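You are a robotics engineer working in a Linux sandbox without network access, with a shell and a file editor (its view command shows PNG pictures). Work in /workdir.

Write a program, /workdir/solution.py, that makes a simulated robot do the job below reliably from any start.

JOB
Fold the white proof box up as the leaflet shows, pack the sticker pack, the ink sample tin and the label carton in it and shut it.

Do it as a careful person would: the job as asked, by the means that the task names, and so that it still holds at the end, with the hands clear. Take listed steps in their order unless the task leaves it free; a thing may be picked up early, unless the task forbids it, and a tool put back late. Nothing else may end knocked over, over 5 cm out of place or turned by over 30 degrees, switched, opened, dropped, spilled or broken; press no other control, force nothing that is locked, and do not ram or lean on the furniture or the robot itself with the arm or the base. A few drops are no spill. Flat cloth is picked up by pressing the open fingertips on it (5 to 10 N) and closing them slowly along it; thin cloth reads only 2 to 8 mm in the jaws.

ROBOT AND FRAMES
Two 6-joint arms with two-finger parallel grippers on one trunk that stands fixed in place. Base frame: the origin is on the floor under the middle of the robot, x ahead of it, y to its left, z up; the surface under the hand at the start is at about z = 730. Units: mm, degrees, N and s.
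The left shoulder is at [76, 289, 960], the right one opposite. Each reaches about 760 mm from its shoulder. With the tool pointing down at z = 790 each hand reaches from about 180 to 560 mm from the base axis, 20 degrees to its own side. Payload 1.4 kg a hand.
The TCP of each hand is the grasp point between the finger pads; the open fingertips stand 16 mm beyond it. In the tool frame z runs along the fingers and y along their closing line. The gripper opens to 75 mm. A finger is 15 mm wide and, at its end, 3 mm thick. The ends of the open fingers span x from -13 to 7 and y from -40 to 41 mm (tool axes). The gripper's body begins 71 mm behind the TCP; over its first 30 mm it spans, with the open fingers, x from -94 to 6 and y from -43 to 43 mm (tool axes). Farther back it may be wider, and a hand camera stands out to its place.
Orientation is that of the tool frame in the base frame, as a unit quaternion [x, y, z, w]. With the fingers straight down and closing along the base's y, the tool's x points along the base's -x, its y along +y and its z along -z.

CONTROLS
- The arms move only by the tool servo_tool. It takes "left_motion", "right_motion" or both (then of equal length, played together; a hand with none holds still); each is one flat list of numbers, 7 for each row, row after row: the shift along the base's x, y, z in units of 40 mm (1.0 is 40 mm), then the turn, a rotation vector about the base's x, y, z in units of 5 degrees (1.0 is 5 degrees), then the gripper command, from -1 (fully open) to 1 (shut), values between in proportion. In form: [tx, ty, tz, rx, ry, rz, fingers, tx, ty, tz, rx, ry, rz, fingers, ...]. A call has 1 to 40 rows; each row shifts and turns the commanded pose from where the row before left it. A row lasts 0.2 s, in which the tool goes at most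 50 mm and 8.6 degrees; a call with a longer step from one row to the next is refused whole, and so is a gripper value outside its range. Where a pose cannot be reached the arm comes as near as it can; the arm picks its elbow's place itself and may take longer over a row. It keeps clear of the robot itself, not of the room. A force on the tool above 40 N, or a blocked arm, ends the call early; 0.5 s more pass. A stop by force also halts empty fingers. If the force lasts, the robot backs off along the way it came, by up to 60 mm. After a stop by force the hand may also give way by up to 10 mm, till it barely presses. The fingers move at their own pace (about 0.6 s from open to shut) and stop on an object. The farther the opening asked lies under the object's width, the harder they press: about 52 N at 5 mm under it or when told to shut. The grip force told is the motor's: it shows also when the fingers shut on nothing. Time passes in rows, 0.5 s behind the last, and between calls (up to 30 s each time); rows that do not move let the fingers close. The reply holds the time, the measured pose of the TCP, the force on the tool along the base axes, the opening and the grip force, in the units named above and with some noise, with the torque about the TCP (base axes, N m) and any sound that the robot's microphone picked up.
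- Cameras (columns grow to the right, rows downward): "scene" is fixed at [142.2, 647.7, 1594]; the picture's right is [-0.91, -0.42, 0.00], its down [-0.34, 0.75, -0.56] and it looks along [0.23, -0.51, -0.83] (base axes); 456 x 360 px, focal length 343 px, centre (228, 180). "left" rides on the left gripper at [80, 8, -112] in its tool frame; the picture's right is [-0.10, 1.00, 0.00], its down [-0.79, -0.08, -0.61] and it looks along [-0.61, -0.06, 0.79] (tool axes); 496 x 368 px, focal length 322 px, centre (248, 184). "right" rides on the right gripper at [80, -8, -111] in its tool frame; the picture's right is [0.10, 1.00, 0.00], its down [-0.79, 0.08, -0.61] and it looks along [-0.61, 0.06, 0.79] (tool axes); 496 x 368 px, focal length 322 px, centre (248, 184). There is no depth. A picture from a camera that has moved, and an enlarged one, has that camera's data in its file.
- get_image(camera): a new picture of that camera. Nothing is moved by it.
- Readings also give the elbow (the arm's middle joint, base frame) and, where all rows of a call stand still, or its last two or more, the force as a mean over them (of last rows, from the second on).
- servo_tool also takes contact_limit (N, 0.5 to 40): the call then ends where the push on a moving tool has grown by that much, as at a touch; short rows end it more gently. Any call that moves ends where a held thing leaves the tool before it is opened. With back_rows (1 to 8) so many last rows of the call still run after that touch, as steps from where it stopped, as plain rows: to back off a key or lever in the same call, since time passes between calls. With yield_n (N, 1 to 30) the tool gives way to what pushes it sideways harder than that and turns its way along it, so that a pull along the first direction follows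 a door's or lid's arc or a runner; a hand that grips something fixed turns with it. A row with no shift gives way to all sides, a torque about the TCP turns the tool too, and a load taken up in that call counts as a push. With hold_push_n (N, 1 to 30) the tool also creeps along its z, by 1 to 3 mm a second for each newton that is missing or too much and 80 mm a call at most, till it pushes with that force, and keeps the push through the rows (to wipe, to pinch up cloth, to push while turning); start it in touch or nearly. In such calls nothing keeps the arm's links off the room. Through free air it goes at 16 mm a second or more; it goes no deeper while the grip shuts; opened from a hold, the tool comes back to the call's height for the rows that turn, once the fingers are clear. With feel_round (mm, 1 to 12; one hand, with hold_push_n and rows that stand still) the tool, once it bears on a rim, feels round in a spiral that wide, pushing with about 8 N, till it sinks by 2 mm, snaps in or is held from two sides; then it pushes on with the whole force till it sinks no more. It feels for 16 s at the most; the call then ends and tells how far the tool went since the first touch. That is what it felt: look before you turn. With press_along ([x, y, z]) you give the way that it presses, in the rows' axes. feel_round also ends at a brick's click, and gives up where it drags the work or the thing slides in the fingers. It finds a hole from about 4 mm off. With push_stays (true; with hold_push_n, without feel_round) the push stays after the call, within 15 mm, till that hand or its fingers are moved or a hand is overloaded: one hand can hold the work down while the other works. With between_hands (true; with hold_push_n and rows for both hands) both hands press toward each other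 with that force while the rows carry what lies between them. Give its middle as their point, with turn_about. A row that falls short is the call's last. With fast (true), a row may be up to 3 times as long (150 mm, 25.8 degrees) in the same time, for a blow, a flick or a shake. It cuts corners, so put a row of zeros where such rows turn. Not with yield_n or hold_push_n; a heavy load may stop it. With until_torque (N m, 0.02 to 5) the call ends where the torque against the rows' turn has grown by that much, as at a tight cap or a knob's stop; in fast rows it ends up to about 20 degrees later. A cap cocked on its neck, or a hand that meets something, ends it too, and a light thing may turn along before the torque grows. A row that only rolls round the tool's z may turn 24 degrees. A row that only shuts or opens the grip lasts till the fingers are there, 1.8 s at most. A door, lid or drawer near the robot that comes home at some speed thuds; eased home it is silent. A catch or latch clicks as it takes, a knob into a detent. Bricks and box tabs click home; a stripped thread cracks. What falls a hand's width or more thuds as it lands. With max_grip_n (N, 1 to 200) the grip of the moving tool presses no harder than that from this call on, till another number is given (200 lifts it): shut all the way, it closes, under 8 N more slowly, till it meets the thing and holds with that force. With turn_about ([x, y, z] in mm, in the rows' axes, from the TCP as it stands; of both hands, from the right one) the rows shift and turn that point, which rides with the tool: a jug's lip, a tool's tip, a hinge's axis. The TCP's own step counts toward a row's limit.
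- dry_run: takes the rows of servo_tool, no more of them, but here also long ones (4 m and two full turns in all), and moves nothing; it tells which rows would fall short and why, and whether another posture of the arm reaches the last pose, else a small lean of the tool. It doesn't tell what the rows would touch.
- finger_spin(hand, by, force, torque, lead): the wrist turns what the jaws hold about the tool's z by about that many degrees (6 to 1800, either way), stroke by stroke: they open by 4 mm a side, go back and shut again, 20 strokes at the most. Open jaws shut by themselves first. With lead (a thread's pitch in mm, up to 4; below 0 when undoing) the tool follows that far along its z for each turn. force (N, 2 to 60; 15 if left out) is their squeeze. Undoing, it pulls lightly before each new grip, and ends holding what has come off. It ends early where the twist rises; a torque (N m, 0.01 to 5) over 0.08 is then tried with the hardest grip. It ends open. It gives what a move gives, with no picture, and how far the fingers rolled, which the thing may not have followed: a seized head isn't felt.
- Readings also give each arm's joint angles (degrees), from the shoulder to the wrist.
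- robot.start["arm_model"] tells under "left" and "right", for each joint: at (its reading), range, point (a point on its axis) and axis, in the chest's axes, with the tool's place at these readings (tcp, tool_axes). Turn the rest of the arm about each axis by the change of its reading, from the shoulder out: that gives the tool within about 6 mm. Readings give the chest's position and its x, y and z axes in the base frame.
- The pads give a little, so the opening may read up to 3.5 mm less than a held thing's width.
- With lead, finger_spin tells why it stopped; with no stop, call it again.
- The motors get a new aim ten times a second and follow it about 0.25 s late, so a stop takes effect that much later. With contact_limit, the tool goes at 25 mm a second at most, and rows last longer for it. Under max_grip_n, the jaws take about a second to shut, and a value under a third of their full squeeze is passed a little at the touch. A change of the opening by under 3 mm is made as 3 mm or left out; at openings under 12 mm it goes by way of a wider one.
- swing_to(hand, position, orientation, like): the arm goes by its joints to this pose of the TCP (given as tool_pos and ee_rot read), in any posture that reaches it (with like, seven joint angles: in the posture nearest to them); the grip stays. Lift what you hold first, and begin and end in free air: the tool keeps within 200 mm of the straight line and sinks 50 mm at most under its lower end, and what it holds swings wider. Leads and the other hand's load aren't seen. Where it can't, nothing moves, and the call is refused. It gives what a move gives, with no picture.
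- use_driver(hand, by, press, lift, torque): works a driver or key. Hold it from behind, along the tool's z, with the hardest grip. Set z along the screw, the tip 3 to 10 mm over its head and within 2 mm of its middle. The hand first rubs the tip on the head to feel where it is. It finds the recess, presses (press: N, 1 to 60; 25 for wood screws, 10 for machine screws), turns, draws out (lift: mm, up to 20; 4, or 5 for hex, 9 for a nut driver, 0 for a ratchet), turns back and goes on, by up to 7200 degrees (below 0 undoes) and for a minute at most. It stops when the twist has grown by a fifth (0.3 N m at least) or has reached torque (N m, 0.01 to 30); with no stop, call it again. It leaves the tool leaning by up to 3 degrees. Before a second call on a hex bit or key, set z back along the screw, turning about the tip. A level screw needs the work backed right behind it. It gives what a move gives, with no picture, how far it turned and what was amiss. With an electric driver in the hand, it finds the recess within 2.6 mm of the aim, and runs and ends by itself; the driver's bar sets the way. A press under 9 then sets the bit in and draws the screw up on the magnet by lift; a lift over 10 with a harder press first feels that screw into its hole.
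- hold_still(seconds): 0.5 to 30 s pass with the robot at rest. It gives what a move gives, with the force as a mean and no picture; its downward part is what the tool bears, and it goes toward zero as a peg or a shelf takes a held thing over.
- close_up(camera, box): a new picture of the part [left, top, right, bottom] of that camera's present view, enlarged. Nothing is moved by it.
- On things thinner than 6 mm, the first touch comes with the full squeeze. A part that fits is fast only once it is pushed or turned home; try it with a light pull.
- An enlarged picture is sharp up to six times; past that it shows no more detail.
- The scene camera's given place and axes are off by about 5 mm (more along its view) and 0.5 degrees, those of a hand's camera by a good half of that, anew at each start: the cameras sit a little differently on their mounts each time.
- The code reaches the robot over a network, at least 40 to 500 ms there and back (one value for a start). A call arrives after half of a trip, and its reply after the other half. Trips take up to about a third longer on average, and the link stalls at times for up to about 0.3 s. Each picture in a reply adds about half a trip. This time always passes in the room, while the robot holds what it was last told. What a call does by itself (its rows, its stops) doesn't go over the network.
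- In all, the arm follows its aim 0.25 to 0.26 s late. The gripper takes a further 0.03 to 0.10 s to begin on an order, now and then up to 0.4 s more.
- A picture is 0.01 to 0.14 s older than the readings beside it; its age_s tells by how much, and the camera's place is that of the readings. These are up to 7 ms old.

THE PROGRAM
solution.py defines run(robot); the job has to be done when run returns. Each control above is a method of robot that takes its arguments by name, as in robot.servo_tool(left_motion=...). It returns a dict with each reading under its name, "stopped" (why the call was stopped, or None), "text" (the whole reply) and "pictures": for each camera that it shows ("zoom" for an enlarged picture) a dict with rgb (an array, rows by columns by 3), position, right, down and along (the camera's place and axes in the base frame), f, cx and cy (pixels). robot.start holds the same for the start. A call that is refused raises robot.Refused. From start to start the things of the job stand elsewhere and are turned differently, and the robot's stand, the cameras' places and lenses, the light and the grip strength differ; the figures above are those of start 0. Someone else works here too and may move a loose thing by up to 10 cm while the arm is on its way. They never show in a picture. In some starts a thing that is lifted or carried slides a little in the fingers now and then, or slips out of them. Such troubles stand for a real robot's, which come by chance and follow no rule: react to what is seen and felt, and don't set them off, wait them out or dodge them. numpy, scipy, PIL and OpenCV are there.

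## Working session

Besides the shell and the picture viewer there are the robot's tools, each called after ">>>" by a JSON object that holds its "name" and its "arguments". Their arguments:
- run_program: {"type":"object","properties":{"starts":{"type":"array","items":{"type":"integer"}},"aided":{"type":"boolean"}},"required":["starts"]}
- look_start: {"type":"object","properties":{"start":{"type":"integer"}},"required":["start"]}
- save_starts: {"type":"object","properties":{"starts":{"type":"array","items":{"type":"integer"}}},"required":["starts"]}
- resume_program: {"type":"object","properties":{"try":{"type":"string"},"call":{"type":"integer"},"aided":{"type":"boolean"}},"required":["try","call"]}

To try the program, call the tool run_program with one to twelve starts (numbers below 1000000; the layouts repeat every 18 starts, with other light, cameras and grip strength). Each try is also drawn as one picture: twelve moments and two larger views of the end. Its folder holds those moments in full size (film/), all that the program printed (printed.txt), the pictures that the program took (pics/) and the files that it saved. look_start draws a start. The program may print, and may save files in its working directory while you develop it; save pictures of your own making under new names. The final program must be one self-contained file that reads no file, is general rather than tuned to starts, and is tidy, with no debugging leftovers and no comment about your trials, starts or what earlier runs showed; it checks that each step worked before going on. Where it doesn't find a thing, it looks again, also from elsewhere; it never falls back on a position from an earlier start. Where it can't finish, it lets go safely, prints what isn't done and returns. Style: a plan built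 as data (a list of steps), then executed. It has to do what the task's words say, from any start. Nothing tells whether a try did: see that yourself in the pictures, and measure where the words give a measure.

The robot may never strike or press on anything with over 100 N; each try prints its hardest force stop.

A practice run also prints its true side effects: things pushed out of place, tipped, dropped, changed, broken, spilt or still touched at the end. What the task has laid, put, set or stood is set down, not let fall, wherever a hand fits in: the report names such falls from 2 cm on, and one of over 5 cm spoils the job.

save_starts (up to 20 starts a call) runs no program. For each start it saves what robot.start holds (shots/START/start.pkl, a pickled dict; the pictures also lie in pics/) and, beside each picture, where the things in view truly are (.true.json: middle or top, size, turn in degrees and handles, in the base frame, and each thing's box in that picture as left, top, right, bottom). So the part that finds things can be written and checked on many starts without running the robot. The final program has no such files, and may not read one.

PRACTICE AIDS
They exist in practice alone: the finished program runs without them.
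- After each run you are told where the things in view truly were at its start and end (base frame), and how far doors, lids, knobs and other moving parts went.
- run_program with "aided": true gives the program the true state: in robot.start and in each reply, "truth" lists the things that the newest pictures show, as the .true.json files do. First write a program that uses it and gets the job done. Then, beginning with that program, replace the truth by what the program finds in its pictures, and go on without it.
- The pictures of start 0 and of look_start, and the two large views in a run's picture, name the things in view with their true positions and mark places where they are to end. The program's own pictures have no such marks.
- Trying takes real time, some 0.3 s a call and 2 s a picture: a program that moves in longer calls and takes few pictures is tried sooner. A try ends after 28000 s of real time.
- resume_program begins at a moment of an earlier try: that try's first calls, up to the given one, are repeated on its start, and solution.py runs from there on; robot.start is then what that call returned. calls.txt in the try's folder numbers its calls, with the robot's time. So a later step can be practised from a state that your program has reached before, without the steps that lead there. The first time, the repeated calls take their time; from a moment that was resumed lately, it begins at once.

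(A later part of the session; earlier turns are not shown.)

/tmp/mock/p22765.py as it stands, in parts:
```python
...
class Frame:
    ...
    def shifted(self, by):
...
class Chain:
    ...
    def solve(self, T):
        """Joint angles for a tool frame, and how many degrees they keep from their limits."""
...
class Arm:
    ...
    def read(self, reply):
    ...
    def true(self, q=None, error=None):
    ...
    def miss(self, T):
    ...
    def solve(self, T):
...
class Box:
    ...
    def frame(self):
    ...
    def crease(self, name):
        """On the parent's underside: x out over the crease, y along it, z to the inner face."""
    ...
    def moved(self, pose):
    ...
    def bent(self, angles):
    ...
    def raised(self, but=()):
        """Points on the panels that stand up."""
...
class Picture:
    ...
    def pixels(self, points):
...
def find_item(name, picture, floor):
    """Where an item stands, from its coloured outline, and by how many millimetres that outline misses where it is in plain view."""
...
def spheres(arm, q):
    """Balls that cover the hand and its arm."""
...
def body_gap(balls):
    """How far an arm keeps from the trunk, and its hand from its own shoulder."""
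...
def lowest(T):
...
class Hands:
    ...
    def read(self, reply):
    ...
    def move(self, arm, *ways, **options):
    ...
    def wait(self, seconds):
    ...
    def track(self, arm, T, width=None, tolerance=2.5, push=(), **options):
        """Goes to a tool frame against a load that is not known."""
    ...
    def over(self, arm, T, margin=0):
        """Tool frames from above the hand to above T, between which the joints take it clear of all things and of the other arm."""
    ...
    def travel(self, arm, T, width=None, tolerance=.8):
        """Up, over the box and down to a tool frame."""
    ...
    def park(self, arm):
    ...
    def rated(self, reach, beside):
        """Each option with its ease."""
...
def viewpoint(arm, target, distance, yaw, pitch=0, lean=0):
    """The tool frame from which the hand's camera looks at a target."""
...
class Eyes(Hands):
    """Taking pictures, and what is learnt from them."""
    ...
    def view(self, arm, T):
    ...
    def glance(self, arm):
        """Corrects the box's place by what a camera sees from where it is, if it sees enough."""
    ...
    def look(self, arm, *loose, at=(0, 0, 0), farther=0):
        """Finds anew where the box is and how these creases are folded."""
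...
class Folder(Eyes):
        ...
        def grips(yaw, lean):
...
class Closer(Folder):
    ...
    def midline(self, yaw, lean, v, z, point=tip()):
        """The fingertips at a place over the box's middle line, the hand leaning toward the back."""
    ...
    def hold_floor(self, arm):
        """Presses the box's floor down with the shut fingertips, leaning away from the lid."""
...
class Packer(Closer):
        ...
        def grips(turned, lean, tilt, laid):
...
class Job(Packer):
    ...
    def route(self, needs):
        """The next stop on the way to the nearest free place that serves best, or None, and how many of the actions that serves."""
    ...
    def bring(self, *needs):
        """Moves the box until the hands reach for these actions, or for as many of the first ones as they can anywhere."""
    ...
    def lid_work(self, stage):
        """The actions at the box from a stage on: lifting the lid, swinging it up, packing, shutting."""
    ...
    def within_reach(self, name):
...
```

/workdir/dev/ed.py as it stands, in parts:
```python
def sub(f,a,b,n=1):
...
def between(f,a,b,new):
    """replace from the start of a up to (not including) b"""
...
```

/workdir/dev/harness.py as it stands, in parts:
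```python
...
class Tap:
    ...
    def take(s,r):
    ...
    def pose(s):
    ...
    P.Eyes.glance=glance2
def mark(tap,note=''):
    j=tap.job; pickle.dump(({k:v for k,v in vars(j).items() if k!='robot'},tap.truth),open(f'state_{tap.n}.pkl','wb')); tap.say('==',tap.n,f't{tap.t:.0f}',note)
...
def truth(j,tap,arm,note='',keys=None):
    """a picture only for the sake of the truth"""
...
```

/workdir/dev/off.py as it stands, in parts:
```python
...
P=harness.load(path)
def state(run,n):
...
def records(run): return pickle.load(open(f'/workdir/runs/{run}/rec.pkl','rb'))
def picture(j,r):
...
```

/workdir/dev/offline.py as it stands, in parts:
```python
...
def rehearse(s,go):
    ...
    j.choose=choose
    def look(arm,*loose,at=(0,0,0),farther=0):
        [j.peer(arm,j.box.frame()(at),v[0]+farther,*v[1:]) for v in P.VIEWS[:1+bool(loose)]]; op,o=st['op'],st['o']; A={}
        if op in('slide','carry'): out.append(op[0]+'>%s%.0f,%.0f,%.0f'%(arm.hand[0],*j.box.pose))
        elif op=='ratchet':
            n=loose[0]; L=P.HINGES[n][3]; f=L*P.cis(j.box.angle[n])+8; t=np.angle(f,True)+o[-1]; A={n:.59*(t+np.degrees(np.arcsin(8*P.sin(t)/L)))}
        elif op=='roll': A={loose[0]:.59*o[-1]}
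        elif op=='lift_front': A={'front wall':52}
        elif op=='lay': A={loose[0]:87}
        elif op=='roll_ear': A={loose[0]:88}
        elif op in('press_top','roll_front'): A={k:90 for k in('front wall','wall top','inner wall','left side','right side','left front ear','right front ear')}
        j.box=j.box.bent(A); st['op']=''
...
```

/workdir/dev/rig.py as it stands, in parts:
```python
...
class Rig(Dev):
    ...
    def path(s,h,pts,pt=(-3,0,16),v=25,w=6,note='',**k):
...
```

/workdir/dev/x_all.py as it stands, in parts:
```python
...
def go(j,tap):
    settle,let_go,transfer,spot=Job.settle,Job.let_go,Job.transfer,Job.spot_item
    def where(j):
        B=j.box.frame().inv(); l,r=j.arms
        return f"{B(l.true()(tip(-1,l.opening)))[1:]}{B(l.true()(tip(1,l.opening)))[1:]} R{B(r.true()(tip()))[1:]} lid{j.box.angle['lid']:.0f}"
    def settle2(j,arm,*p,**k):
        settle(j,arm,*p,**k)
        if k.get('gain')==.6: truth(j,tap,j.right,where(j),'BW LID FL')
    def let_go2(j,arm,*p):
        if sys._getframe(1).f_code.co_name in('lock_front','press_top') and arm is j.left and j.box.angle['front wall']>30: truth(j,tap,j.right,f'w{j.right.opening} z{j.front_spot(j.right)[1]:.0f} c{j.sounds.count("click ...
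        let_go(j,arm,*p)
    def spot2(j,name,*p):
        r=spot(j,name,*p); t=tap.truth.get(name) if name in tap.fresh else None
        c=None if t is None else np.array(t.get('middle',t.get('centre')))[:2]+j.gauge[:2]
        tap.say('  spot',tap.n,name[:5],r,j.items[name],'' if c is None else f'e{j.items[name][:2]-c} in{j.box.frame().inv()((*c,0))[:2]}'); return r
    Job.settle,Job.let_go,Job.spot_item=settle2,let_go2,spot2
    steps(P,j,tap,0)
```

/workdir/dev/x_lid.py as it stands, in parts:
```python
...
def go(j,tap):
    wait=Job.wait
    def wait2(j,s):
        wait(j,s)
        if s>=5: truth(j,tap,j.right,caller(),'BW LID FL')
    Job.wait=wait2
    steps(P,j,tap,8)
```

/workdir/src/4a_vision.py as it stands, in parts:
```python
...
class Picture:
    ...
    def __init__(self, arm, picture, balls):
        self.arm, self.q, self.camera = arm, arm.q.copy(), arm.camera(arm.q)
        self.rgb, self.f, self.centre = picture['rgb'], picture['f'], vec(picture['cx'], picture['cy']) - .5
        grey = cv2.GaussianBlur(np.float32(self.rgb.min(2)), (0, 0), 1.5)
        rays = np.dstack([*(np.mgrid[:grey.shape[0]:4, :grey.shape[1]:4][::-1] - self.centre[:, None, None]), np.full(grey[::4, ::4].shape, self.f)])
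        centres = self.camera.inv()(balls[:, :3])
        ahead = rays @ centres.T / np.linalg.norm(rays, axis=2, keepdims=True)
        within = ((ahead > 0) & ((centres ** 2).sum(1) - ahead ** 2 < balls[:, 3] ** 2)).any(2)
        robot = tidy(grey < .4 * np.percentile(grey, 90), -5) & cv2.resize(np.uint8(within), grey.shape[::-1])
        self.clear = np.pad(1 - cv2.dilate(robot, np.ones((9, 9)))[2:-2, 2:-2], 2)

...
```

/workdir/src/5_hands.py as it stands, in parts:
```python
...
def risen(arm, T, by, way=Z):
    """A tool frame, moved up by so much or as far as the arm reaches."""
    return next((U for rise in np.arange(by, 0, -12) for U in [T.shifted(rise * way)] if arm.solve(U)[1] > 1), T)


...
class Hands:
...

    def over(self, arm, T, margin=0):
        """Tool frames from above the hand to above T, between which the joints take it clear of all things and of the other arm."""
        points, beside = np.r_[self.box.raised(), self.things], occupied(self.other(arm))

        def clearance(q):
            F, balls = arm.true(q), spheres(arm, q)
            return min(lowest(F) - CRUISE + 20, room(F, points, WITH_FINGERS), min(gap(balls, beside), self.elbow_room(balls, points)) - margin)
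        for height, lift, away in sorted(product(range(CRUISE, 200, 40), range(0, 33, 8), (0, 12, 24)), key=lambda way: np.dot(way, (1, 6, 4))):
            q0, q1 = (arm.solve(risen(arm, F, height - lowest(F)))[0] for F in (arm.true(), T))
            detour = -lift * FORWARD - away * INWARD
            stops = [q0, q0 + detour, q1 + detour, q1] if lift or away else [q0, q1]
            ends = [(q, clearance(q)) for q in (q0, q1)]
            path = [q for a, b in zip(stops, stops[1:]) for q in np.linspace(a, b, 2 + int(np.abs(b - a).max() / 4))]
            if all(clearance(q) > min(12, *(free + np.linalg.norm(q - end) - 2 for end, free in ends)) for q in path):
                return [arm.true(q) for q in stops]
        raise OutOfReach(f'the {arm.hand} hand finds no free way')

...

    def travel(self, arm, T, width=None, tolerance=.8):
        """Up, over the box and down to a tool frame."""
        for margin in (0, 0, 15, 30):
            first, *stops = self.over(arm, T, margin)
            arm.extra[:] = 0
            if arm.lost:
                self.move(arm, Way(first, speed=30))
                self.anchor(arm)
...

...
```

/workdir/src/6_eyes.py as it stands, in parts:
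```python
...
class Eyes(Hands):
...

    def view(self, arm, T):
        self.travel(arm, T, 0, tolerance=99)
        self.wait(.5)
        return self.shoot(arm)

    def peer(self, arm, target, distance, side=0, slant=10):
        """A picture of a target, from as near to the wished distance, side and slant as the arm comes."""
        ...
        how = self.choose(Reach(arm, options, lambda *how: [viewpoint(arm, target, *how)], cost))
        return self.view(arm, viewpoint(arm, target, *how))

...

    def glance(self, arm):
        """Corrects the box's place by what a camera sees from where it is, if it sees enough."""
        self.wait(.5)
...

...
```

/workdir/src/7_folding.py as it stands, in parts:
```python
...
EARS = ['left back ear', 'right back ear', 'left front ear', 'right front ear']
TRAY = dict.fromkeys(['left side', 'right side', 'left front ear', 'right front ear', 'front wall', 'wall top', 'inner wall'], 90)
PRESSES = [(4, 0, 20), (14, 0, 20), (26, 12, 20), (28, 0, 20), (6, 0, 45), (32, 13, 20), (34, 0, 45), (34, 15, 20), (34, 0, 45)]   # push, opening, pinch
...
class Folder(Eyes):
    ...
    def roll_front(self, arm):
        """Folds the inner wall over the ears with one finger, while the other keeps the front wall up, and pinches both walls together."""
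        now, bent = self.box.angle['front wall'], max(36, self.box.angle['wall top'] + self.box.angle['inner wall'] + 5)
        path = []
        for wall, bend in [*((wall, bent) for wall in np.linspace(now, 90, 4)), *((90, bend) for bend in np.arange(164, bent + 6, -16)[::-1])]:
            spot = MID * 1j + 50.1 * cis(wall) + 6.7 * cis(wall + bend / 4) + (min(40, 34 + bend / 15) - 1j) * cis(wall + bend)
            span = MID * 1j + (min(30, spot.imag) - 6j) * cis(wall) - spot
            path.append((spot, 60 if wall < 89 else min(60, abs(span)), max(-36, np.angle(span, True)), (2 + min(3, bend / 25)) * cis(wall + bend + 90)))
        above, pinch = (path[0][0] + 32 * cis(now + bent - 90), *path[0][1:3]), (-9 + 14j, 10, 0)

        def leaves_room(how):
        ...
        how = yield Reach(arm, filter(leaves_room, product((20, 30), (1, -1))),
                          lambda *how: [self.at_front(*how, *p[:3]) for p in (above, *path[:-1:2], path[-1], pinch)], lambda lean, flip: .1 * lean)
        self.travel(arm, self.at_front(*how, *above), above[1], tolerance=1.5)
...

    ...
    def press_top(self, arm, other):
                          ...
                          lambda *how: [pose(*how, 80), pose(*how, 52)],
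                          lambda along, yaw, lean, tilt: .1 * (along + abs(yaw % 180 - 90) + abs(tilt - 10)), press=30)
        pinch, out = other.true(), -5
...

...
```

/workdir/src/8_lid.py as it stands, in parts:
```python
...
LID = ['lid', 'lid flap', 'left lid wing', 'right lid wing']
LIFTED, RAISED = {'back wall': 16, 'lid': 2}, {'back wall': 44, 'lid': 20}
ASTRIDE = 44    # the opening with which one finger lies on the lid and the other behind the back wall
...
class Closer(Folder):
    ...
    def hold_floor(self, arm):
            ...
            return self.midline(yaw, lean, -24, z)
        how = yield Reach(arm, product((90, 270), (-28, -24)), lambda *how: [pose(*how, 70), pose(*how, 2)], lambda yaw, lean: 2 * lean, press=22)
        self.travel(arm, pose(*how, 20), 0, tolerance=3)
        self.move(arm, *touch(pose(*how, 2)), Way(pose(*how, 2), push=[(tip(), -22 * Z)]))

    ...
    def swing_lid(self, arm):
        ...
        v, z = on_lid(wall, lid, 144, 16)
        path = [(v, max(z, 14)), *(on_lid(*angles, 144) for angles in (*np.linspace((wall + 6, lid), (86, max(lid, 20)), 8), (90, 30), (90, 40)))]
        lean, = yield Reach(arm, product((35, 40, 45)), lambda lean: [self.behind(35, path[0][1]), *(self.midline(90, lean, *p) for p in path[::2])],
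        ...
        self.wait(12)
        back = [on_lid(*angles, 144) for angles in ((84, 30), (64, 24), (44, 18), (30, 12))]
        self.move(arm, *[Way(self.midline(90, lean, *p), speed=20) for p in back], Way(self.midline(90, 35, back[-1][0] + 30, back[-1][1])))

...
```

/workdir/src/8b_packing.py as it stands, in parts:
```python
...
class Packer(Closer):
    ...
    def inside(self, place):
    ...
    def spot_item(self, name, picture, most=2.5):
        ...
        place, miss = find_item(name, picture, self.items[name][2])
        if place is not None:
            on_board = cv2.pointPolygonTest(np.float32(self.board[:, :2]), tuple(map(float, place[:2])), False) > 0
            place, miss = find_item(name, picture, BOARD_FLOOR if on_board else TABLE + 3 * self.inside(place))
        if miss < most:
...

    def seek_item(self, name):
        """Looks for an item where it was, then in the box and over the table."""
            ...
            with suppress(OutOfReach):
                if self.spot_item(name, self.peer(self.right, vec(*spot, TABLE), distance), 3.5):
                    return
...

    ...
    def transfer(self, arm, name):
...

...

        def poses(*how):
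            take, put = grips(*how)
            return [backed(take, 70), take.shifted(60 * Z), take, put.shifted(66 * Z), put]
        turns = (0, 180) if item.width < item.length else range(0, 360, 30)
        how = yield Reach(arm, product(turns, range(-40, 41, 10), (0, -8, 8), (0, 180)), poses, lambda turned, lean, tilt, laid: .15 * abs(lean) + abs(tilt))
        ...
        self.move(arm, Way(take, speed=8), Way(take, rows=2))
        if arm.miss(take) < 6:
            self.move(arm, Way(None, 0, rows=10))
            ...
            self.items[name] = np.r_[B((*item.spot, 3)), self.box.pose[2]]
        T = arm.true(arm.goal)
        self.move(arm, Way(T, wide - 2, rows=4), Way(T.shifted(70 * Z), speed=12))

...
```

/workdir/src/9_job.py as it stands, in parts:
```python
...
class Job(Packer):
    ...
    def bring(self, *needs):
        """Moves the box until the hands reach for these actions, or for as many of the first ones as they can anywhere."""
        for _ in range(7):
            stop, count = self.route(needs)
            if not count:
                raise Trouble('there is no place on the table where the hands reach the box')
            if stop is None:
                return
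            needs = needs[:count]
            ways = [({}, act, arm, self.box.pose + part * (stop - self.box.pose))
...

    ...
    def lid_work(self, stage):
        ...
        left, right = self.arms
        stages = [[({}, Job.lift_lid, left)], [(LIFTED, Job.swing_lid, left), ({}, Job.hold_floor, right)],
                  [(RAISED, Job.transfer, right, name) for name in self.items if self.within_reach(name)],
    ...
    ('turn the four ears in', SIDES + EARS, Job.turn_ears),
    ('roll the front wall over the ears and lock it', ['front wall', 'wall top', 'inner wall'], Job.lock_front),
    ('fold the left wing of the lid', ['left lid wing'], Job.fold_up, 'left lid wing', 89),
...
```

View /tmp/p.png

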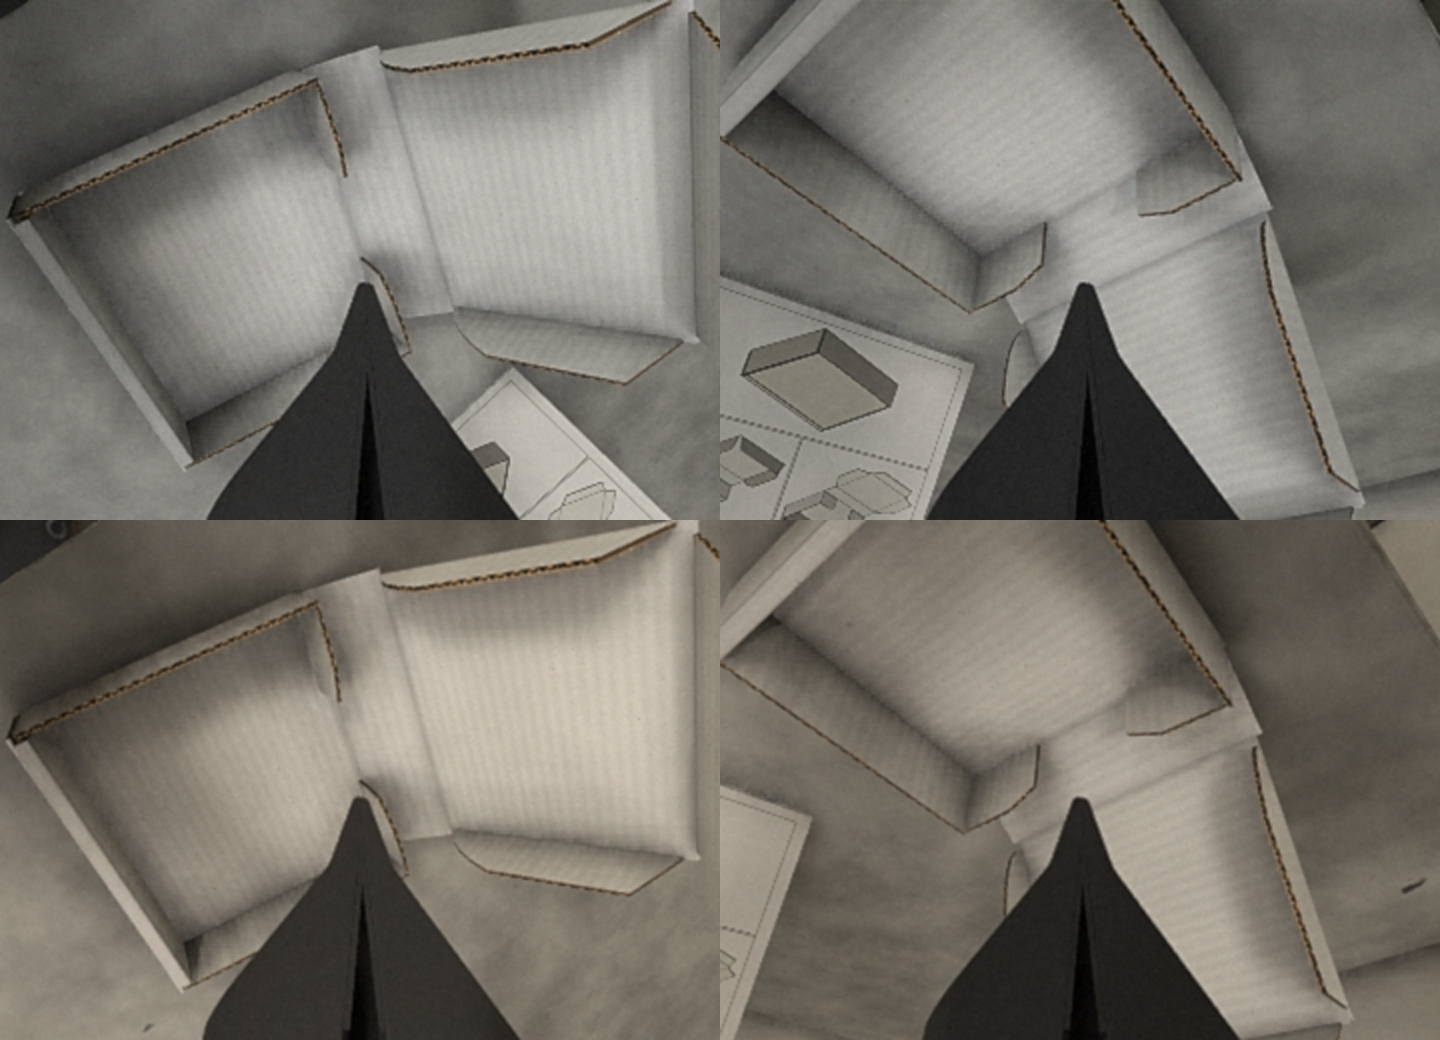

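```bash
cd /workdir; cat > /tmp/a.py <<'E'
import sys,re; sys.path.insert(0,'dev')
from off import *
for s in (36,37,39,42,43,44,45):
    L=open(f'runs/104_start{s}/log.txt').read()
    n=int(re.search(r'== (\d+) t\d+ 8 ',L)[1])
    j=state(f'104_start{s}',n); out=[]
    for how,v in (((90,-28),-24),((270,-28),-24),((90,-24),-32),((90,-32),-14)):
        q,m=j.right.solve(j.midline(*how,v,2)); S=P.spheres(j.right,q); o=f' |m{m:.0f}'
        for bw,lid in ((90,40),(90,30),(80,40)):
            pts=j.box.bent({'back wall':bw,'lid':lid,'lid flap':66}).raised(); pts=pts[pts[:,2]>830]
            D=P.cdist(S[:,:3],pts)-S[:,3:]; o+=f' {D[P.HAND].min():.0f}/{D[P.LIMB].min():.0f}'
        o+=f' b{np.where(P.LIMB,D.min(1),999).argmin()}'
        out.append(o)
    print(s,j.box.pose,*out)
print(P.BALLS[12:18])
E
python3 /tmp/a.py | cut -c1-260
```

```text
36 [401.6 119.7   0.4]  |m31 -5/-3 5/2 12/9 b14  |m-14 -11/-11 5/-8 12/0 b14  |m28 -5/-3 7/-1 14/6 b14  |m33 -4/-5 2/3 9/10 b14
37 [361.2 123.4  -7.5]  |m51 -4/-3 -2/-5 5/1 b14  |m-0 2/-6 4/-19 9/-11 b14  |m48 -5/-4 -0/-6 6/-1 b14  |m54 -2/-5 -4/-4 2/2 b14
39 [463.7  40.6   7.8]  |m13 -2/10 12/28 19/35 b14  |m-37 -4/-9 10/15 17/23 b14  |m12 -1/8 14/24 20/31 b14  |m15 -2/10 9/29 16/36 b15
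42 [382.  120.4  16. ]  |m18 -1/5 3/17 8/23 b14  |m-34 -3/-13 9/2 16/10 b14  |m16 -2/2 4/14 10/20 b14  |m20 1/4 1/18 6/25 b14
43 [345.5 120.9  -8.3]  |m59 -6/-2 -1/-8 5/-0 b14  |m4 -2/1 -1/-12 4/-4 b14  |m60 -8/-2 0/-11 6/-4 b14  |m58 -4/-3 -4/-7 2/1 b14
44 [383.6 122.3  -0.4]  |m40 -7/-4 0/-2 8/6 b14  |m-10 -6/-7 2/-12 9/-3 b14  |m37 -8/-4 2/-5 9/2 b14  |m42 -5/-6 -3/-1 5/7 b14
45 [441.1 102.8   8.5]  |m15 -7/-4 1/5 8/12 b14  |m-27 -3/-11 -1/-3 5/5 b14  |m12 -7/-3 3/1 10/9 b14  |m16 -4/-6 -1/6 5/14 b14
[[   5  -45    0 -158   33]
 [   4    5    0  -25   33]
 [   4    3    0   29   35]
 [   3   52    0   67   33]
 [   3   20    0    5   47]
 [   3    0    0    0   48]]
```

```bash
cd /workdir; cp -r src dev/old/src_104; cat dev/ed.py; cat > /tmp/e.py <<'E'
import sys; sys.path.insert(0,'dev')
from ed import *
sub('7',"""        now, bent = self.box.angle['front wall'], max(36, self.box.angle['wall top'] + self.box.angle['inner wall'] + 5)
""","""        now, bent = self.box.angle['front wall'], max(20, self.box.angle['wall top'] + self.box.angle['inner wall'] + 6)
""")
sub('7',"(min(40, 34 + bend / 15) - 1j)","(min(40, 34 + bend / 15, 12 + .45 * bend) - 1j)")
sub('7',"""            path.append((spot, 60 if wall < 89 else min(60, abs(span)), max(-36, np.angle(span, True)), (2 + min(3, bend / 25)) * cis(wall + bend + 90)))
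        above, pinch = (path[0][0] + 32 * cis(now + bent - 90), *path[0][1:3]), (-9 + 14j, 10, 0)
""","""            push = (2 + min(3, bend / 25)) * (wall - now) / (90 - now) * cis(wall + bend + 90)
            path.append((spot, 60 if wall < 89 else min(60, abs(span)), max(-36, np.angle(span, True)), push))
        above, pinch = (path[0][0] + 32 * cis(max(0, now + bent - 90)), *path[0][1:3]), (-9 + 14j, 10, 0)
""")
sub('7',"(above, *path[:-1:2], path[-1], pinch)], lambda lean, flip: .1 * lean)","(above, *path[:-1:2], path[-1], pinch)], lambda lean, flip: .1 * lean, FRONT)")
sub('7',"abs(tilt - 10)), press=30)","abs(tilt - 10)), FRONT, 30)")
sub('7',"TRAY = dict.fromkeys(['left side', 'right side', 'left front ear', 'right front ear', 'front wall', 'wall top', 'inner wall'], 90)","FRONT = ['front wall', 'wall top', 'inner wall']\nTRAY = dict.fromkeys(SIDES + EARS[2:] + FRONT, 90)")
sub('9',"['front wall', 'wall top', 'inner wall'], Job.lock_front","FRONT, Job.lock_front")
sub('5',"""    return next((U for rise in np.arange(by, 0, -12) for U in [T.shifted(rise * way)] if arm.solve(U)[1] > 1), T)
""","""    least = min(4, body_gap(spheres(arm, arm.solve(T)[0])))
    for U in (T.shifted(rise * way) for rise in np.arange(by, 0, -12)):
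        q, margin = arm.solve(U)
        if margin > 1 and body_gap(spheres(arm, q)) > least:
            return U
    return T
""")
sub('5',"def over(self, arm, T, margin=0):","def over(self, arm, T, margin=0, cruise=CRUISE):")
sub('5',"lowest(F) - CRUISE + 20","lowest(F) - cruise + 20")
sub('5',"range(CRUISE, 200, 40)","range(cruise, 200, 40)")
sub('5',"def travel(self, arm, T, width=None, tolerance=.8):","def travel(self, arm, T, width=None, tolerance=.8, cruise=CRUISE):")
sub('5',"self.over(arm, T, margin)","self.over(arm, T, margin, cruise)")
sub('4a',"""        grey = cv2.GaussianBlur(np.float32(self.rgb.min(2)), (0, 0), 1.5)
""","""        grey = cv2.GaussianBlur(np.float32(self.rgb.max(2)), (0, 0), 1.5)
""")
sub('6',"""    def view(self, arm, T):
        self.travel(arm, T, 0, tolerance=99)
""","""    def view(self, arm, T, width=0):
        self.travel(arm, T, width, tolerance=99)
""")
sub('6',"side=0, slant=10):","side=0, slant=10, width=0):")
sub('6',"return self.view(arm, viewpoint(arm, target, *how))","return self.view(arm, viewpoint(arm, target, *how), width)")
between('6',"    def glance(","    def look(","")
sub('8',"{'back wall': 44, 'lid': 20}","{'back wall': 44, 'lid': 13}")
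sub('8',"LIFTED, RAISED = {'back wall': 16, 'lid': 2}, ","LIFTED, SWUNG, RAISED = {'back wall': 16, 'lid': 2}, {'back wall': 90, 'lid': 32}, ")
sub('8',"(86, max(lid, 20)), 8), (90, 30), (90, 40)))]","(86, max(lid, 18)), 8), (90, 25), SWUNG.values()))]")
sub('8',"((84, 30), (64, 24), (44, 18), (30, 12))","((84, 24), (64, 18), (44, 12), (30, 7))")
sub('9',"({}, Job.hold_floor, right)","(SWUNG, Job.hold_floor, right)")
sub('8b',"""        if place is not None:
            on_board = cv2.pointPolygonTest(np.float32(self.board[:, :2]), tuple(map(float, place[:2])), False) > 0
""","""        if place is not None and np.linalg.norm(place[:2] - self.items[name][:2]) > 20:
            on_board = cv2.pointPolygonTest(np.float32(self.board[:, :2]), tuple(map(float, place[:2])), True) > -15
""")
sub('8b',"vec(*spot, TABLE), distance), 3.5)","vec(*spot, TABLE), distance, width=OPEN), 3.5)")
sub('8b',"take.shifted(60 * Z), take, put.shifted(66 * Z), put]","take.shifted(60 * Z), take, put.shifted(80 * Z), put]")
between('8b',"        if arm.miss(take) < 6:","        T = arm.true(arm.goal)","""        if arm.miss(take) < 10:
            self.move(arm, Way(None, 0, rows=10))
        if holds():
            self.move(arm, Way(take.shifted(25 * Z), speed=8))
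        if holds():
            self.travel(arm, put.shifted(36 * Z), tolerance=1.5, cruise=CRUISE + 20)
        if holds():
            self.move(arm, Way(put.shifted(5 * Z), speed=10), Way(put, speed=3), Way(put, push=[(tip(), -1.5 * Z)], rows=4))
            self.items[name] = np.r_[B((*item.spot, 3)), self.box.pose[2]]
""")
sub('8b',"""        turns = (0, 180)""","""
        def holds():
            return abs(arm.opening - item.width) < 7
        turns = (0, 180)""")
sub('8b',"put.shifted(80 * Z), put]\n\n\n","put.shifted(80 * Z), put]\n\n") if 0 else None
sub('9',"""            for _ in range(7):
                self.park(self.left)
                self.seek_item(name)
                if self.inside(self.items[name]):
                    break
                if self.within_reach(name):
                    self.bring(""","""            for tries in range(8):
                self.park(self.left)
                self.seek_item(name)
                place = self.items[name]
                if self.inside(place) and (tries > 3 or np.linalg.norm(self.box.frame().inv()(place[:3])[:2] - ITEMS[name].spot) < 18):
                    break
                if self.within_reach(name):
                    self.look(self.right)
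                    self.bring(""")
E
python3 /tmp/e.py; sed -n 36,75p src/8b_packing.py; grep -n glance dev/harness.py | head -3
```

```text
def sub(f,a,b,n=1):
    f=f if '/' in f else __import__('glob').glob(f'/workdir/src/{f}_*')[0]
    s=open(f).read(); assert s.count(a)>=1,(f,a); open(f,'w').write(s.replace(a,b) if n==0 else s.replace(a,b,n))
def between(f,a,b,new):
    """replace from the start of a up to (not including) b"""
    f=f if '/' in f else __import__('glob').glob(f'/workdir/src/{f}_*')[0]
    s=open(f).read(); i=s.index(a); k=len(s) if b is None else s.index(b,i+1); open(f,'w').write(s[:i]+new+s[k:])
                if self.spot_item(name, self.peer(self.right, vec(*spot, TABLE), distance, width=OPEN), 3.5):
                    return
        raise Trouble(f'the {name} is not to be seen')

    @action
    def transfer(self, arm, name):
        """Takes an item and sets it down in the box; gives up where it is not where it was seen or is not held."""
        item, seen = ITEMS[name], self.items[name]
        wide, B = item.width + 16, self.box.frame()

        def grips(turned, lean, tilt, laid):
            goal = (*B((*item.spot, 3)), self.box.pose[2] + laid - turned)
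            return grasp(self.items[name], turned, lean, tilt), grasp(goal, turned, lean, tilt)

        def poses(*how):
            take, put = grips(*how)
            return [backed(take, 70), take.shifted(60 * Z), take, put.shifted(80 * Z), put]

        def holds():
            return abs(arm.opening - item.width) < 7
        turns = (0, 180) if item.width < item.length else range(0, 360, 30)
        how = yield Reach(arm, product(turns, range(-40, 41, 10), (0, -8, 8), (0, 180)), poses, lambda turned, lean, tilt, laid: .15 * abs(lean) + abs(tilt))
        self.travel(arm, backed(grips(*how)[0], 70), OPEN, tolerance=3)
        self.wait(.5)
        if not self.spot_item(name, self.shoot(arm)) or np.linalg.norm(self.items[name][:2] - seen[:2]) > 20:
            return
        self.items[name][3] = seen[3] + wrap(2 * (self.items[name][3] - seen[3])) / 2 * (item.width < item.length)
        take, put = grips(*how)
        self.track(arm, backed(take, 44), wide, 1.2, max_grip_n=item.grip)
        self.move(arm, Way(take, speed=8), Way(take, rows=2))
        if arm.miss(take) < 10:
            self.move(arm, Way(None, 0, rows=10))
        if holds():
            self.move(arm, Way(take.shifted(25 * Z), speed=8))
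        if holds():
            self.travel(arm, put.shifted(36 * Z), tolerance=1.5, cruise=CRUISE + 20)
        if holds():
            self.move(arm, Way(put.shifted(5 * Z), speed=10), Way(put, speed=3), Way(put, push=[(tip(), -1.5 * Z)], rows=4))
            self.items[name] = np.r_[B((*item.spot, 3)), self.box.pose[2]]
        T = arm.true(arm.goal)
85:    glance=P.Eyes.glance
86:    def glance2(j,arm):
87:        old=j.box.pose.copy(); r=glance(j,arm); tp=tap.pose()
```

```bash
cd /workdir; cat > /tmp/e.py <<'E'
import sys; sys.path.insert(0,'dev')
from ed import *
sub('8b',"""        if holds():
            self.travel(arm, put.shifted(36 * Z), tolerance=1.5, cruise=CRUISE + 20)
""","""        if holds():
            try:
                self.travel(arm, put.shifted(36 * Z), tolerance=1.5, cruise=CRUISE + 20)
            except (Trouble, self.robot.Refused):
                self.failed.append(how)
                put, laid = take, self.items[name]
                self.travel(arm, put.shifted(25 * Z), tolerance=3, cruise=CRUISE + 20)
""")
sub('8b',"""        take, put = grips(*how)
        self.track(""","""        (take, put), laid = grips(*how), np.r_[B((*item.spot, 3)), self.box.pose[2]]
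        self.track(""")
sub('8b',"self.items[name] = np.r_[B((*item.spot, 3)), self.box.pose[2]]","self.items[name] = laid")
sub('8b',"""        def grips(turned, lean, tilt, laid):
            goal = (*B((*item.spot, 3)), self.box.pose[2] + laid - turned)""","""        def grips(turned, lean, tilt, spun):
            goal = (*B((*item.spot, 3)), self.box.pose[2] + spun - turned)""")
sub('8b',"lambda turned, lean, tilt, laid:","lambda turned, lean, tilt, spun:")
between('/workdir/dev/harness.py',"    glance=P.Eyes.glance","def mark(","")
sub('/workdir/dev/x_all.py',"""        if k.get('gain')==.6:""","""        if k.get('gain')==.5 and sys._getframe(2).f_code.co_name=='roll_front':
            C=j.box.crease('front wall').inv(); T=arm.true(); a,b=sorted((C(T(tip(s,arm.opening)))[[0,2]] for s in(1,-1)),key=lambda p:p[0])
            truth(j,tap,j.right,f'{a}{b} m{arm.miss(p[0]):.0f}','FW WT IW LS LFE')
        if k.get('gain')==.6:""")
sub('/workdir/dev/x_all.py',"""    Job.settle,""","""    wait=Job.wait
    def wait2(j,s):
        wait(j,s)
        if sys._getframe(1).f_code.co_name=='swing_lid': truth(j,tap,j.right,where(j),'BW LID FL')
    Job.wait=wait2
    Job.settle,""")
E
python3 /tmp/e.py; cat > /tmp/a.py <<'E'
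import sys,re; sys.path.insert(0,'dev')
from off import *
from multiprocessing import Pool
def f(s):
    L=open(f'runs/104_start{s}/log.txt').read()
    n=int(re.search(r'== (\d+) t\d+ 8 ',L)[1]); j=state(f'104_start{s}',n); R={r['n']:r for r in records(f'104_start{s}')}; out=[]
    for n,name,ok in re.findall(r'spot (\d+) (.....) (\w+)',L):
        r=R[int(n)]; name=[k for k in P.ITEMS if k.startswith(name)][0]; t=[x for x in r['truth'] if x['name']==name]
        if not t: continue
        c=np.array(t[0]['centre'][:2])+j.gauge[:2]; pic=picture(j,r); px=pic.pixels(np.r_[c,t[0]['centre'][2]])
        if not (40<px[0]<456 and 40<px[1]<200): continue
        place,miss=P.find_item(name,pic,t[0]['foot_top_z'][0])
        out.append(f"{name[0]}{ok[0]}w{r['w']['right']:.0f}:"+('-' if place is None else f'{miss:.1f}/{np.linalg.norm(place[:2]-c):.0f}'))
    return f'{s} '+' '.join(out)
print('\n'.join(Pool(7).map(f,(36,37,39,42,43,44,45))))
E
python3 /tmp/a.py; nproc; cat dev/offline.py | head -60
```

```text
36 sFw0:0.9/5 sTw0:0.9/2 sTw75:1.5/7 sFw15:0.6/5 sFw0:0.7/3 sTw75:1.4/7 sFw13:1.9/0 sFw0:2.2/3 sTw0:2.3/0 iFw0:0.7/6 iFw0:0.9/4 iFw0:1.6/7 iTw0:1.0/6 iTw74:1.5/9 iFw13:1.0/2 iTw0:0.7/1 lTw0:1.0/7 lTw75:1.6/9 lFw14:- lFw0:1.3/1 lFw0:1.1/2 lTw0:1.2/5
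37 sTw0:0.8/4 sTw75:1.7/5 sFw0:1.4/4 sFw0:1.7/5 sTw0:1.9/4 iTw0:0.4/4 iTw75:0.1/4 iTw0:1.0/4 lTw0:1.7/2 lTw75:0.9/2 lFw16:- lFw0:1.4/3 lFw0:0.8/3 lFw0:4.2/6 lFw0:1.3/1 lFw0:1.4/3 lFw0:0.9/4 lFw0:4.1/5 lFw0:1.1/1 lFw0:1.3/3 lFw0:0.9/4 lFw0:4.1/7
39 sTw0:0.7/1 sTw75:1.6/2 sFw19:2.0/2 sFw0:7.7/20 sTw0:2.4/3 iTw0:0.6/1 iTw75:0.9/1 iTw14:1.2/3 lTw0:1.0/2 lTw75:1.3/1 lTw0:1.2/3
42 sFw0:0.7/2 sFw0:0.6/4 sFw0:- sTw75:0.6/2 sFw22:1.5/2 sFw0:1.6/4 sTw0:1.6/3 iTw0:0.5/1 iTw75:1.6/2 iTw12:1.2/4 lFw0:0.8/2 lFw0:1.0/3 lTw75:1.2/1 lFw14:1.2/3 lTw0:1.3/2
43 sFw0:0.8/0 sFw0:0.5/4 sTw0:0.6/3 sTw75:1.0/1 sFw29:1.1/3 sFw0:1.8/3 sTw0:1.8/2 iTw0:0.6/2 iTw75:0.4/2 iTw0:0.6/1 iTw75:0.2/0 iTw0:1.0/3 lFw0:1.6/1 lTw0:1.3/3 lTw75:1.0/1 lTw75:1.5/1 lFw17:- lFw0:1.3/3 lFw0:1.0/4 lFw0:5.0/7 lFw0:1.0/2 lFw0:1.0/5 lFw0:1.1/4 lFw0:4.8/8 lFw0:1.2/3 lFw0:1.8/5 lFw0:1.2/4 lFw0:4.8/6
44 sTw0:3.4/5 sTw75:0.6/8 sFw16:1.3/8 sFw0:1.5/8 sTw0:1.8/6 iTw0:0.5/7 iTw75:0.6/8 iTw1:1.0/5 lTw1:1.3/7 lTw75:0.6/10 lFw10:0.9/6 lFw0:0.8/8 lFw0:0.8/6 lTw0:3.1/11
45 sTw0:1.0/0 sTw75:1.0/1 sFw18:0.8/1 sFw0:0.6/2 sTw0:0.4/2 sTw75:1.3/1 sFw0:1.3/3 sTw0:2.0/2 iTw0:0.7/0 iTw75:1.0/2 iTw0:1.1/4 lTw0:0.9/3 lTw75:1.3/3 lTw0:1.0/3
2
"""offline rehearsal from a surveyed state: perfect arms, modelled folds"""
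import sys,os; sys.path.insert(0,'/workdir/dev')
import glob,pickle,runpy,numpy as np,time
os.makedirs('/tmp/mock',exist_ok=True); os.chdir('/tmp/mock')
import harness
code='\n\n'.join(open(f).read() for f in sorted(glob.glob('/workdir/src/[0-9]*.py'))); path=f'/tmp/mock/p{os.getpid()}.py'; open(path,'w').write(code)
P=harness.load(path)
def rehearse(s,go):
    f=sorted(glob.glob(f'/workdir/dev/states/{s}.pkl'))[0]
    d,truth=pickle.load(open(f,'rb')); j=P.Job.__new__(P.Job); vars(j).update(dict(failed=[],shunned=[],chosen=None,bounds={}),**d); j.list_things()
    class M:
        class Refused(Exception): pass
        def servo_tool(s,**k):
            out=dict(stopped=None,text='heard: click',time=0)
            for a in j.arms:
                h=a.hand
                for r in np.reshape(k.get(h+'_motion',[]),(-1,7)): assert np.linalg.norm(r[:3])*40<=50 and np.linalg.norm(r[3:6])*5<=8.6 and abs(r[6])<=1,r
                q=a.goal; T=a.chain.links(q)[0]
                out.update({h+'_tool_pos':T.p,h+'_ee_rot':P.Rot.from_matrix(T.R).as_quat(),h+'_joint angles':np.insert(q,2,0),h+'_contact_force':[0,0,0],h+'_gripper_width':max(a.width,j.held),h+'_wrist_torque':[0,0,0],h+'_gripper_force':0})
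            return out
        def swing_to(s,**k): return s.servo_tool()
        def dry_run(s,**k): return dict(text='',stopped=None)
        def hold_still(s,seconds): return s.servo_tool()
    j.robot=M(); j.held=0; j.shoot=lambda arm:None; out=[]; st=dict(op='',o=None)
    def choose(reach):
        name=reach.poses.__qualname__.split('.')[1]; reach=reach._replace(options=list(reach.options))
        try: o=P.Hands.choose(j,reach)
        except P.Trouble: out.append(f'WHY {name} '+harness.why(P,j,reach)); raise
        if name!='peer':
            st.update(op=name,o=o); e=next(j.rated(reach._replace(options=[o]),P.occupied(j.other(reach.arm))))[1]
            if name not in('slide','carry','hold'): out.append(name[:9]+(f'{o[-1]:.0f}' if name in('ratchet','roll') else str(o[:4]).replace(' ','') if name in('transfer','lift_lid','swing_lid') or (name=='hold' and o[1]>-100) else '')+(f'!{e:.0f}' if e<3 else ''))
        return o
    j.choose=choose
    def look(arm,*loose,at=(0,0,0),farther=0):
        [j.peer(arm,j.box.frame()(at),v[0]+farther,*v[1:]) for v in P.VIEWS[:1+bool(loose)]]; op,o=st['op'],st['o']; A={}
        if op in('slide','carry'): out.append(op[0]+'>%s%.0f,%.0f,%.0f'%(arm.hand[0],*j.box.pose))
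        elif op=='ratchet':
            n=loose[0]; L=P.HINGES[n][3]; f=L*P.cis(j.box.angle[n])+8; t=np.angle(f,True)+o[-1]; A={n:.59*(t+np.degrees(np.arcsin(8*P.sin(t)/L)))}
        elif op=='roll': A={loose[0]:.59*o[-1]}
        elif op=='lift_front': A={'front wall':52}
        elif op=='lay': A={loose[0]:87}
        elif op=='roll_ear': A={loose[0]:88}
        elif op in('press_top','roll_front'): A={k:90 for k in('front wall','wall top','inner wall','left side','right side','left front ear','right front ear')}
        j.box=j.box.bent(A); st['op']=''
    j.look=look; j.glance=lambda arm:None
    def sight_lid(arm,angle): j.peer(arm,j.box.frame()((0,-50,70)),400,15,-20); j.box=j.box.bent({'lid':angle})
    j.sight_lid=sight_lid
    def spot(name,picture,most=0): j.held=P.ITEMS[name].width; j.list_things(); return True
    j.spot_item=spot
    t=time.time()
    try: go(j)
    except Exception as e:
        import traceback; out.append(repr(e)+str([f.line[:90] for f in traceback.extract_tb(e.__traceback__)[2:] if f.name not in ("do","move","play","rows","<dictcomp>")][-2:]) if isinstance(e,P.Trouble) else traceback.format_exc()[-700:])
    print(s,'edge%.0f'%j.edge,*out,'%.0fs'%(time.time()-t),flush=True)
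if __name__=='__main__':
    def go(j):
        for what,*how in P.PLAN[1:]: j.attempt(*how)
    for s in sys.argv[1:]: rehearse(int(s),go)
```

```bash
cd /workdir; (timeout 500 python3 dev/offline.py 1 > /tmp/o1.txt 2>&1 &) ; timeout 500 python3 dev/offline.py 17 | cut -c1-900; sleep 20; cat /tmp/o1.txt | cut -c1-900
```

```text
Traceback (most recent call last):
  File "/workdir/dev/offline.py", line 58, in <module>
    for s in sys.argv[1:]: rehearse(int(s),go)
                           ~~~~~~~~^^^^^^^^^^^
  File "/workdir/dev/offline.py", line 9, in rehearse
    f=sorted(glob.glob(f'/workdir/dev/states/{s}.pkl'))[0]
      ~~~~~~~~~~~~~~~~~~~~~~~~~~~~~~~~~~~~~~~~~~~~~~~~~^^^
IndexError: list index out of range
```

```bash
cd /workdir; ls dev/states; sleep 120; cat /tmp/o1.txt | cut -c1-900
```

```text
0.pkl
1.pkl
10.pkl
11.pkl
12.pkl
13.pkl
14.pkl
15.pkl
16.pkl
2.pkl
3.pkl
4.pkl
5.pkl
6.pkl
7.pkl
8.pkl
9.pkl
1 edge188 ratchet52 ratchet52 roll143 c>l400,180,-8 ratchet46 ratchet46 roll131 lay roll_ear roll_ear roll_ear roll_ear ratchet46 lift_fron roll_fron ratchet40 ratchet40 ratchet40 roll128 lay c>l380,180,0 ratchet52 ratchet52 roll152 ratchet52 ratchet52 roll104 c>l360,120,-8 hold_floo lift_lid(-1,0,46) hold_floo swing_lid(35,) transfer(0,20,0,180) transfer(30,20,0,180) transfer(0,-20,0,0) hold_fron lower_lid press_lid 46s
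```

```bash
cd /workdir; cat > /tmp/a.py <<'E'
import sys,re,time; sys.path.insert(0,'dev')
from off import *
for s in (37,43,44):
    L=open(f'runs/104_start{s}/log.txt').read()
    n=int(re.search(r'== (\d+) t\d+ 7 ',L)[1]); j=state(f'104_start{s}',n)
    needs=list(j.lid_work(0)); t=time.time()
    print(s,j.box.pose,j.route(needs),len(needs),time.time()-t)
    real=j.box
    for pose in ((360,120,-7.5),(380,120,0),(400,100,7.5),(440,60,7.5)):
        j.box=real.moved(pose).bent(P.SWUNG); print('  ',pose,[round(e,1) for o,e in j.rated(P.Job.hold_floor.reach(j,j.right),P.NOBODY)]); j.box=real
E
python3 /tmp/a.py
```

```text
37 [362.3 182.    0.1] (array([360. , 120. ,  -7.5]), 2) 8 16.228955030441284
   (360, 120, -7.5) [np.float64(-3.0), np.float64(-3.0), np.float64(-20.5), np.float64(-20.5)]
   (380, 120, 0) [np.float64(-3.0), np.float64(-3.0), np.float64(-31.6), np.float64(-31.6)]
   (400, 100, 7.5) [np.float64(-3.0), np.float64(-3.0), np.float64(-44.9), np.float64(-44.6)]
   (440, 60, 7.5) [np.float64(-3.0), np.float64(-3.0), np.float64(-52.7), np.float64(-52.1)]
43 [358.  181.2  -7.8] (array([340. , 120. ,  -7.5]), 2) 8 16.68353295326233
   (360, 120, -7.5) [np.float64(-3.0), np.float64(-3.0), np.float64(-3.0), np.float64(-3.0)]
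   (380, 120, 0) [np.float64(-3.0), np.float64(-3.0), np.float64(-30.4), np.float64(-30.3)]
   (400, 100, 7.5) [np.float64(-3.0), np.float64(-3.0), np.float64(-43.7), np.float64(-43.4)]
   (440, 60, 7.5) [np.float64(-3.0), np.float64(-3.0), np.float64(-51.8), np.float64(-51.2)]
44 [379.3 204.3  -7.3] (array([380., 120.,   0.]), 2) 8 9.626004695892334
   (360, 120, -7.5) [np.float64(-3.0), np.float64(-3.0), np.float64(-3.0), np.float64(-3.0)]
   (380, 120, 0) [np.float64(-3.0), np.float64(-3.0), np.float64(-30.2), np.float64(-30.2)]
   (400, 100, 7.5) [np.float64(-3.0), np.float64(-3.0), np.float64(-43.5), np.float64(-43.2)]
   (440, 60, 7.5) [np.float64(-3.0), np.float64(-3.0), np.float64(-51.5), np.float64(-51.0)]
```

```bash
cd /workdir; cat > /tmp/e.py <<'E'
import sys; sys.path.insert(0,'dev')
from ed import *
sub('9',"(SWUNG, Job.hold_floor, right)","({}, Job.hold_floor, right)")
sub('8',"""        how = yield Reach(arm, product((90, 270), (-28, -24)), lambda *how: [pose(*how, 70), pose(*how, 2)], lambda yaw, lean: 2 * lean, press=22)
""","""
        def clear_of_lid(how):
            return gap(spheres(arm, arm.solve(pose(*how, 2))[0])[LIMB], self.box.bent(SWUNG).raised()) > 3 - 5 * len(self.shunned)
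        how = yield Reach(arm, filter(clear_of_lid, product((90, 270), (-28, -24))), lambda *how: [pose(*how, 70), pose(*how, 2)],
                          lambda yaw, lean: 2 * lean, press=22)
""")
E
python3 /tmp/e.py; cat > /tmp/a.py <<'E'
import sys,re,time; sys.path.insert(0,'dev')
from off import *
from multiprocessing import Pool
def f(s):
    L=open(f'runs/104_start{s}/log.txt').read()
    m=re.search(r'== (\d+) t\d+ 7 ',L)
    if m: j=state(f'104_start{s}',int(m[1]))
    else:
        j=state(f'104_start{s}',int(re.search(r'== (\d+) t\d+ 3 ',L)[1])); j.box=j.box.bent({**P.TRAY,'lid flap':64,'left lid wing':89,'right lid wing':89})
    needs=list(j.lid_work(0)); t=time.time()
    return f'{s} {j.box.pose} {j.route(needs)} {len(needs)} {time.time()-t:.0f}'
print('\n'.join(Pool(2).map(f,range(36,48))))
E
python3 /tmp/a.py
```

```text
36 [396.1 175.9  14.6] (array([400., 100.,  15.]), 8) 8 7
37 [362.3 182.    0.1] (array([380., 100.,   0.]), 8) 8 6
38 [398.6 142.3 -16. ] (array([400., 100.,   0.]), 8) 8 2
39 [532.2  89.7  31. ] (array([460. ,  40. ,   7.5]), 8) 8 6
40 [418.6 180.8  -8.1] (array([400., 100.,   0.]), 7) 7 9
41 [422.8 197.  -23.3] (array([400., 120.,  15.]), 8) 8 6
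42 [376.9 182.6   7.8] (array([400., 100.,  15.]), 8) 8 8
43 [358.  181.2  -7.8] (array([360. , 100. ,   7.5]), 8) 8 5
44 [379.3 204.3  -7.3] (array([400. , 100. ,   7.5]), 8) 8 10
45 [512.  146.6  30.9] (array([420., 100.,  15.]), 8) 8 7
46 [415.2 198.1 -13.9] (array([380., 120.,  15.]), 8) 8 7
47 [397.4 163.3 -15.3] (array([400., 100.,   0.]), 8) 8 3
```

```bash
cd /workdir; python3 build.py dev/x_all.py; python3 -m pyflakes src/*.py 2>/dev/null | grep -v undefined | head
```

```text
(no output)
```

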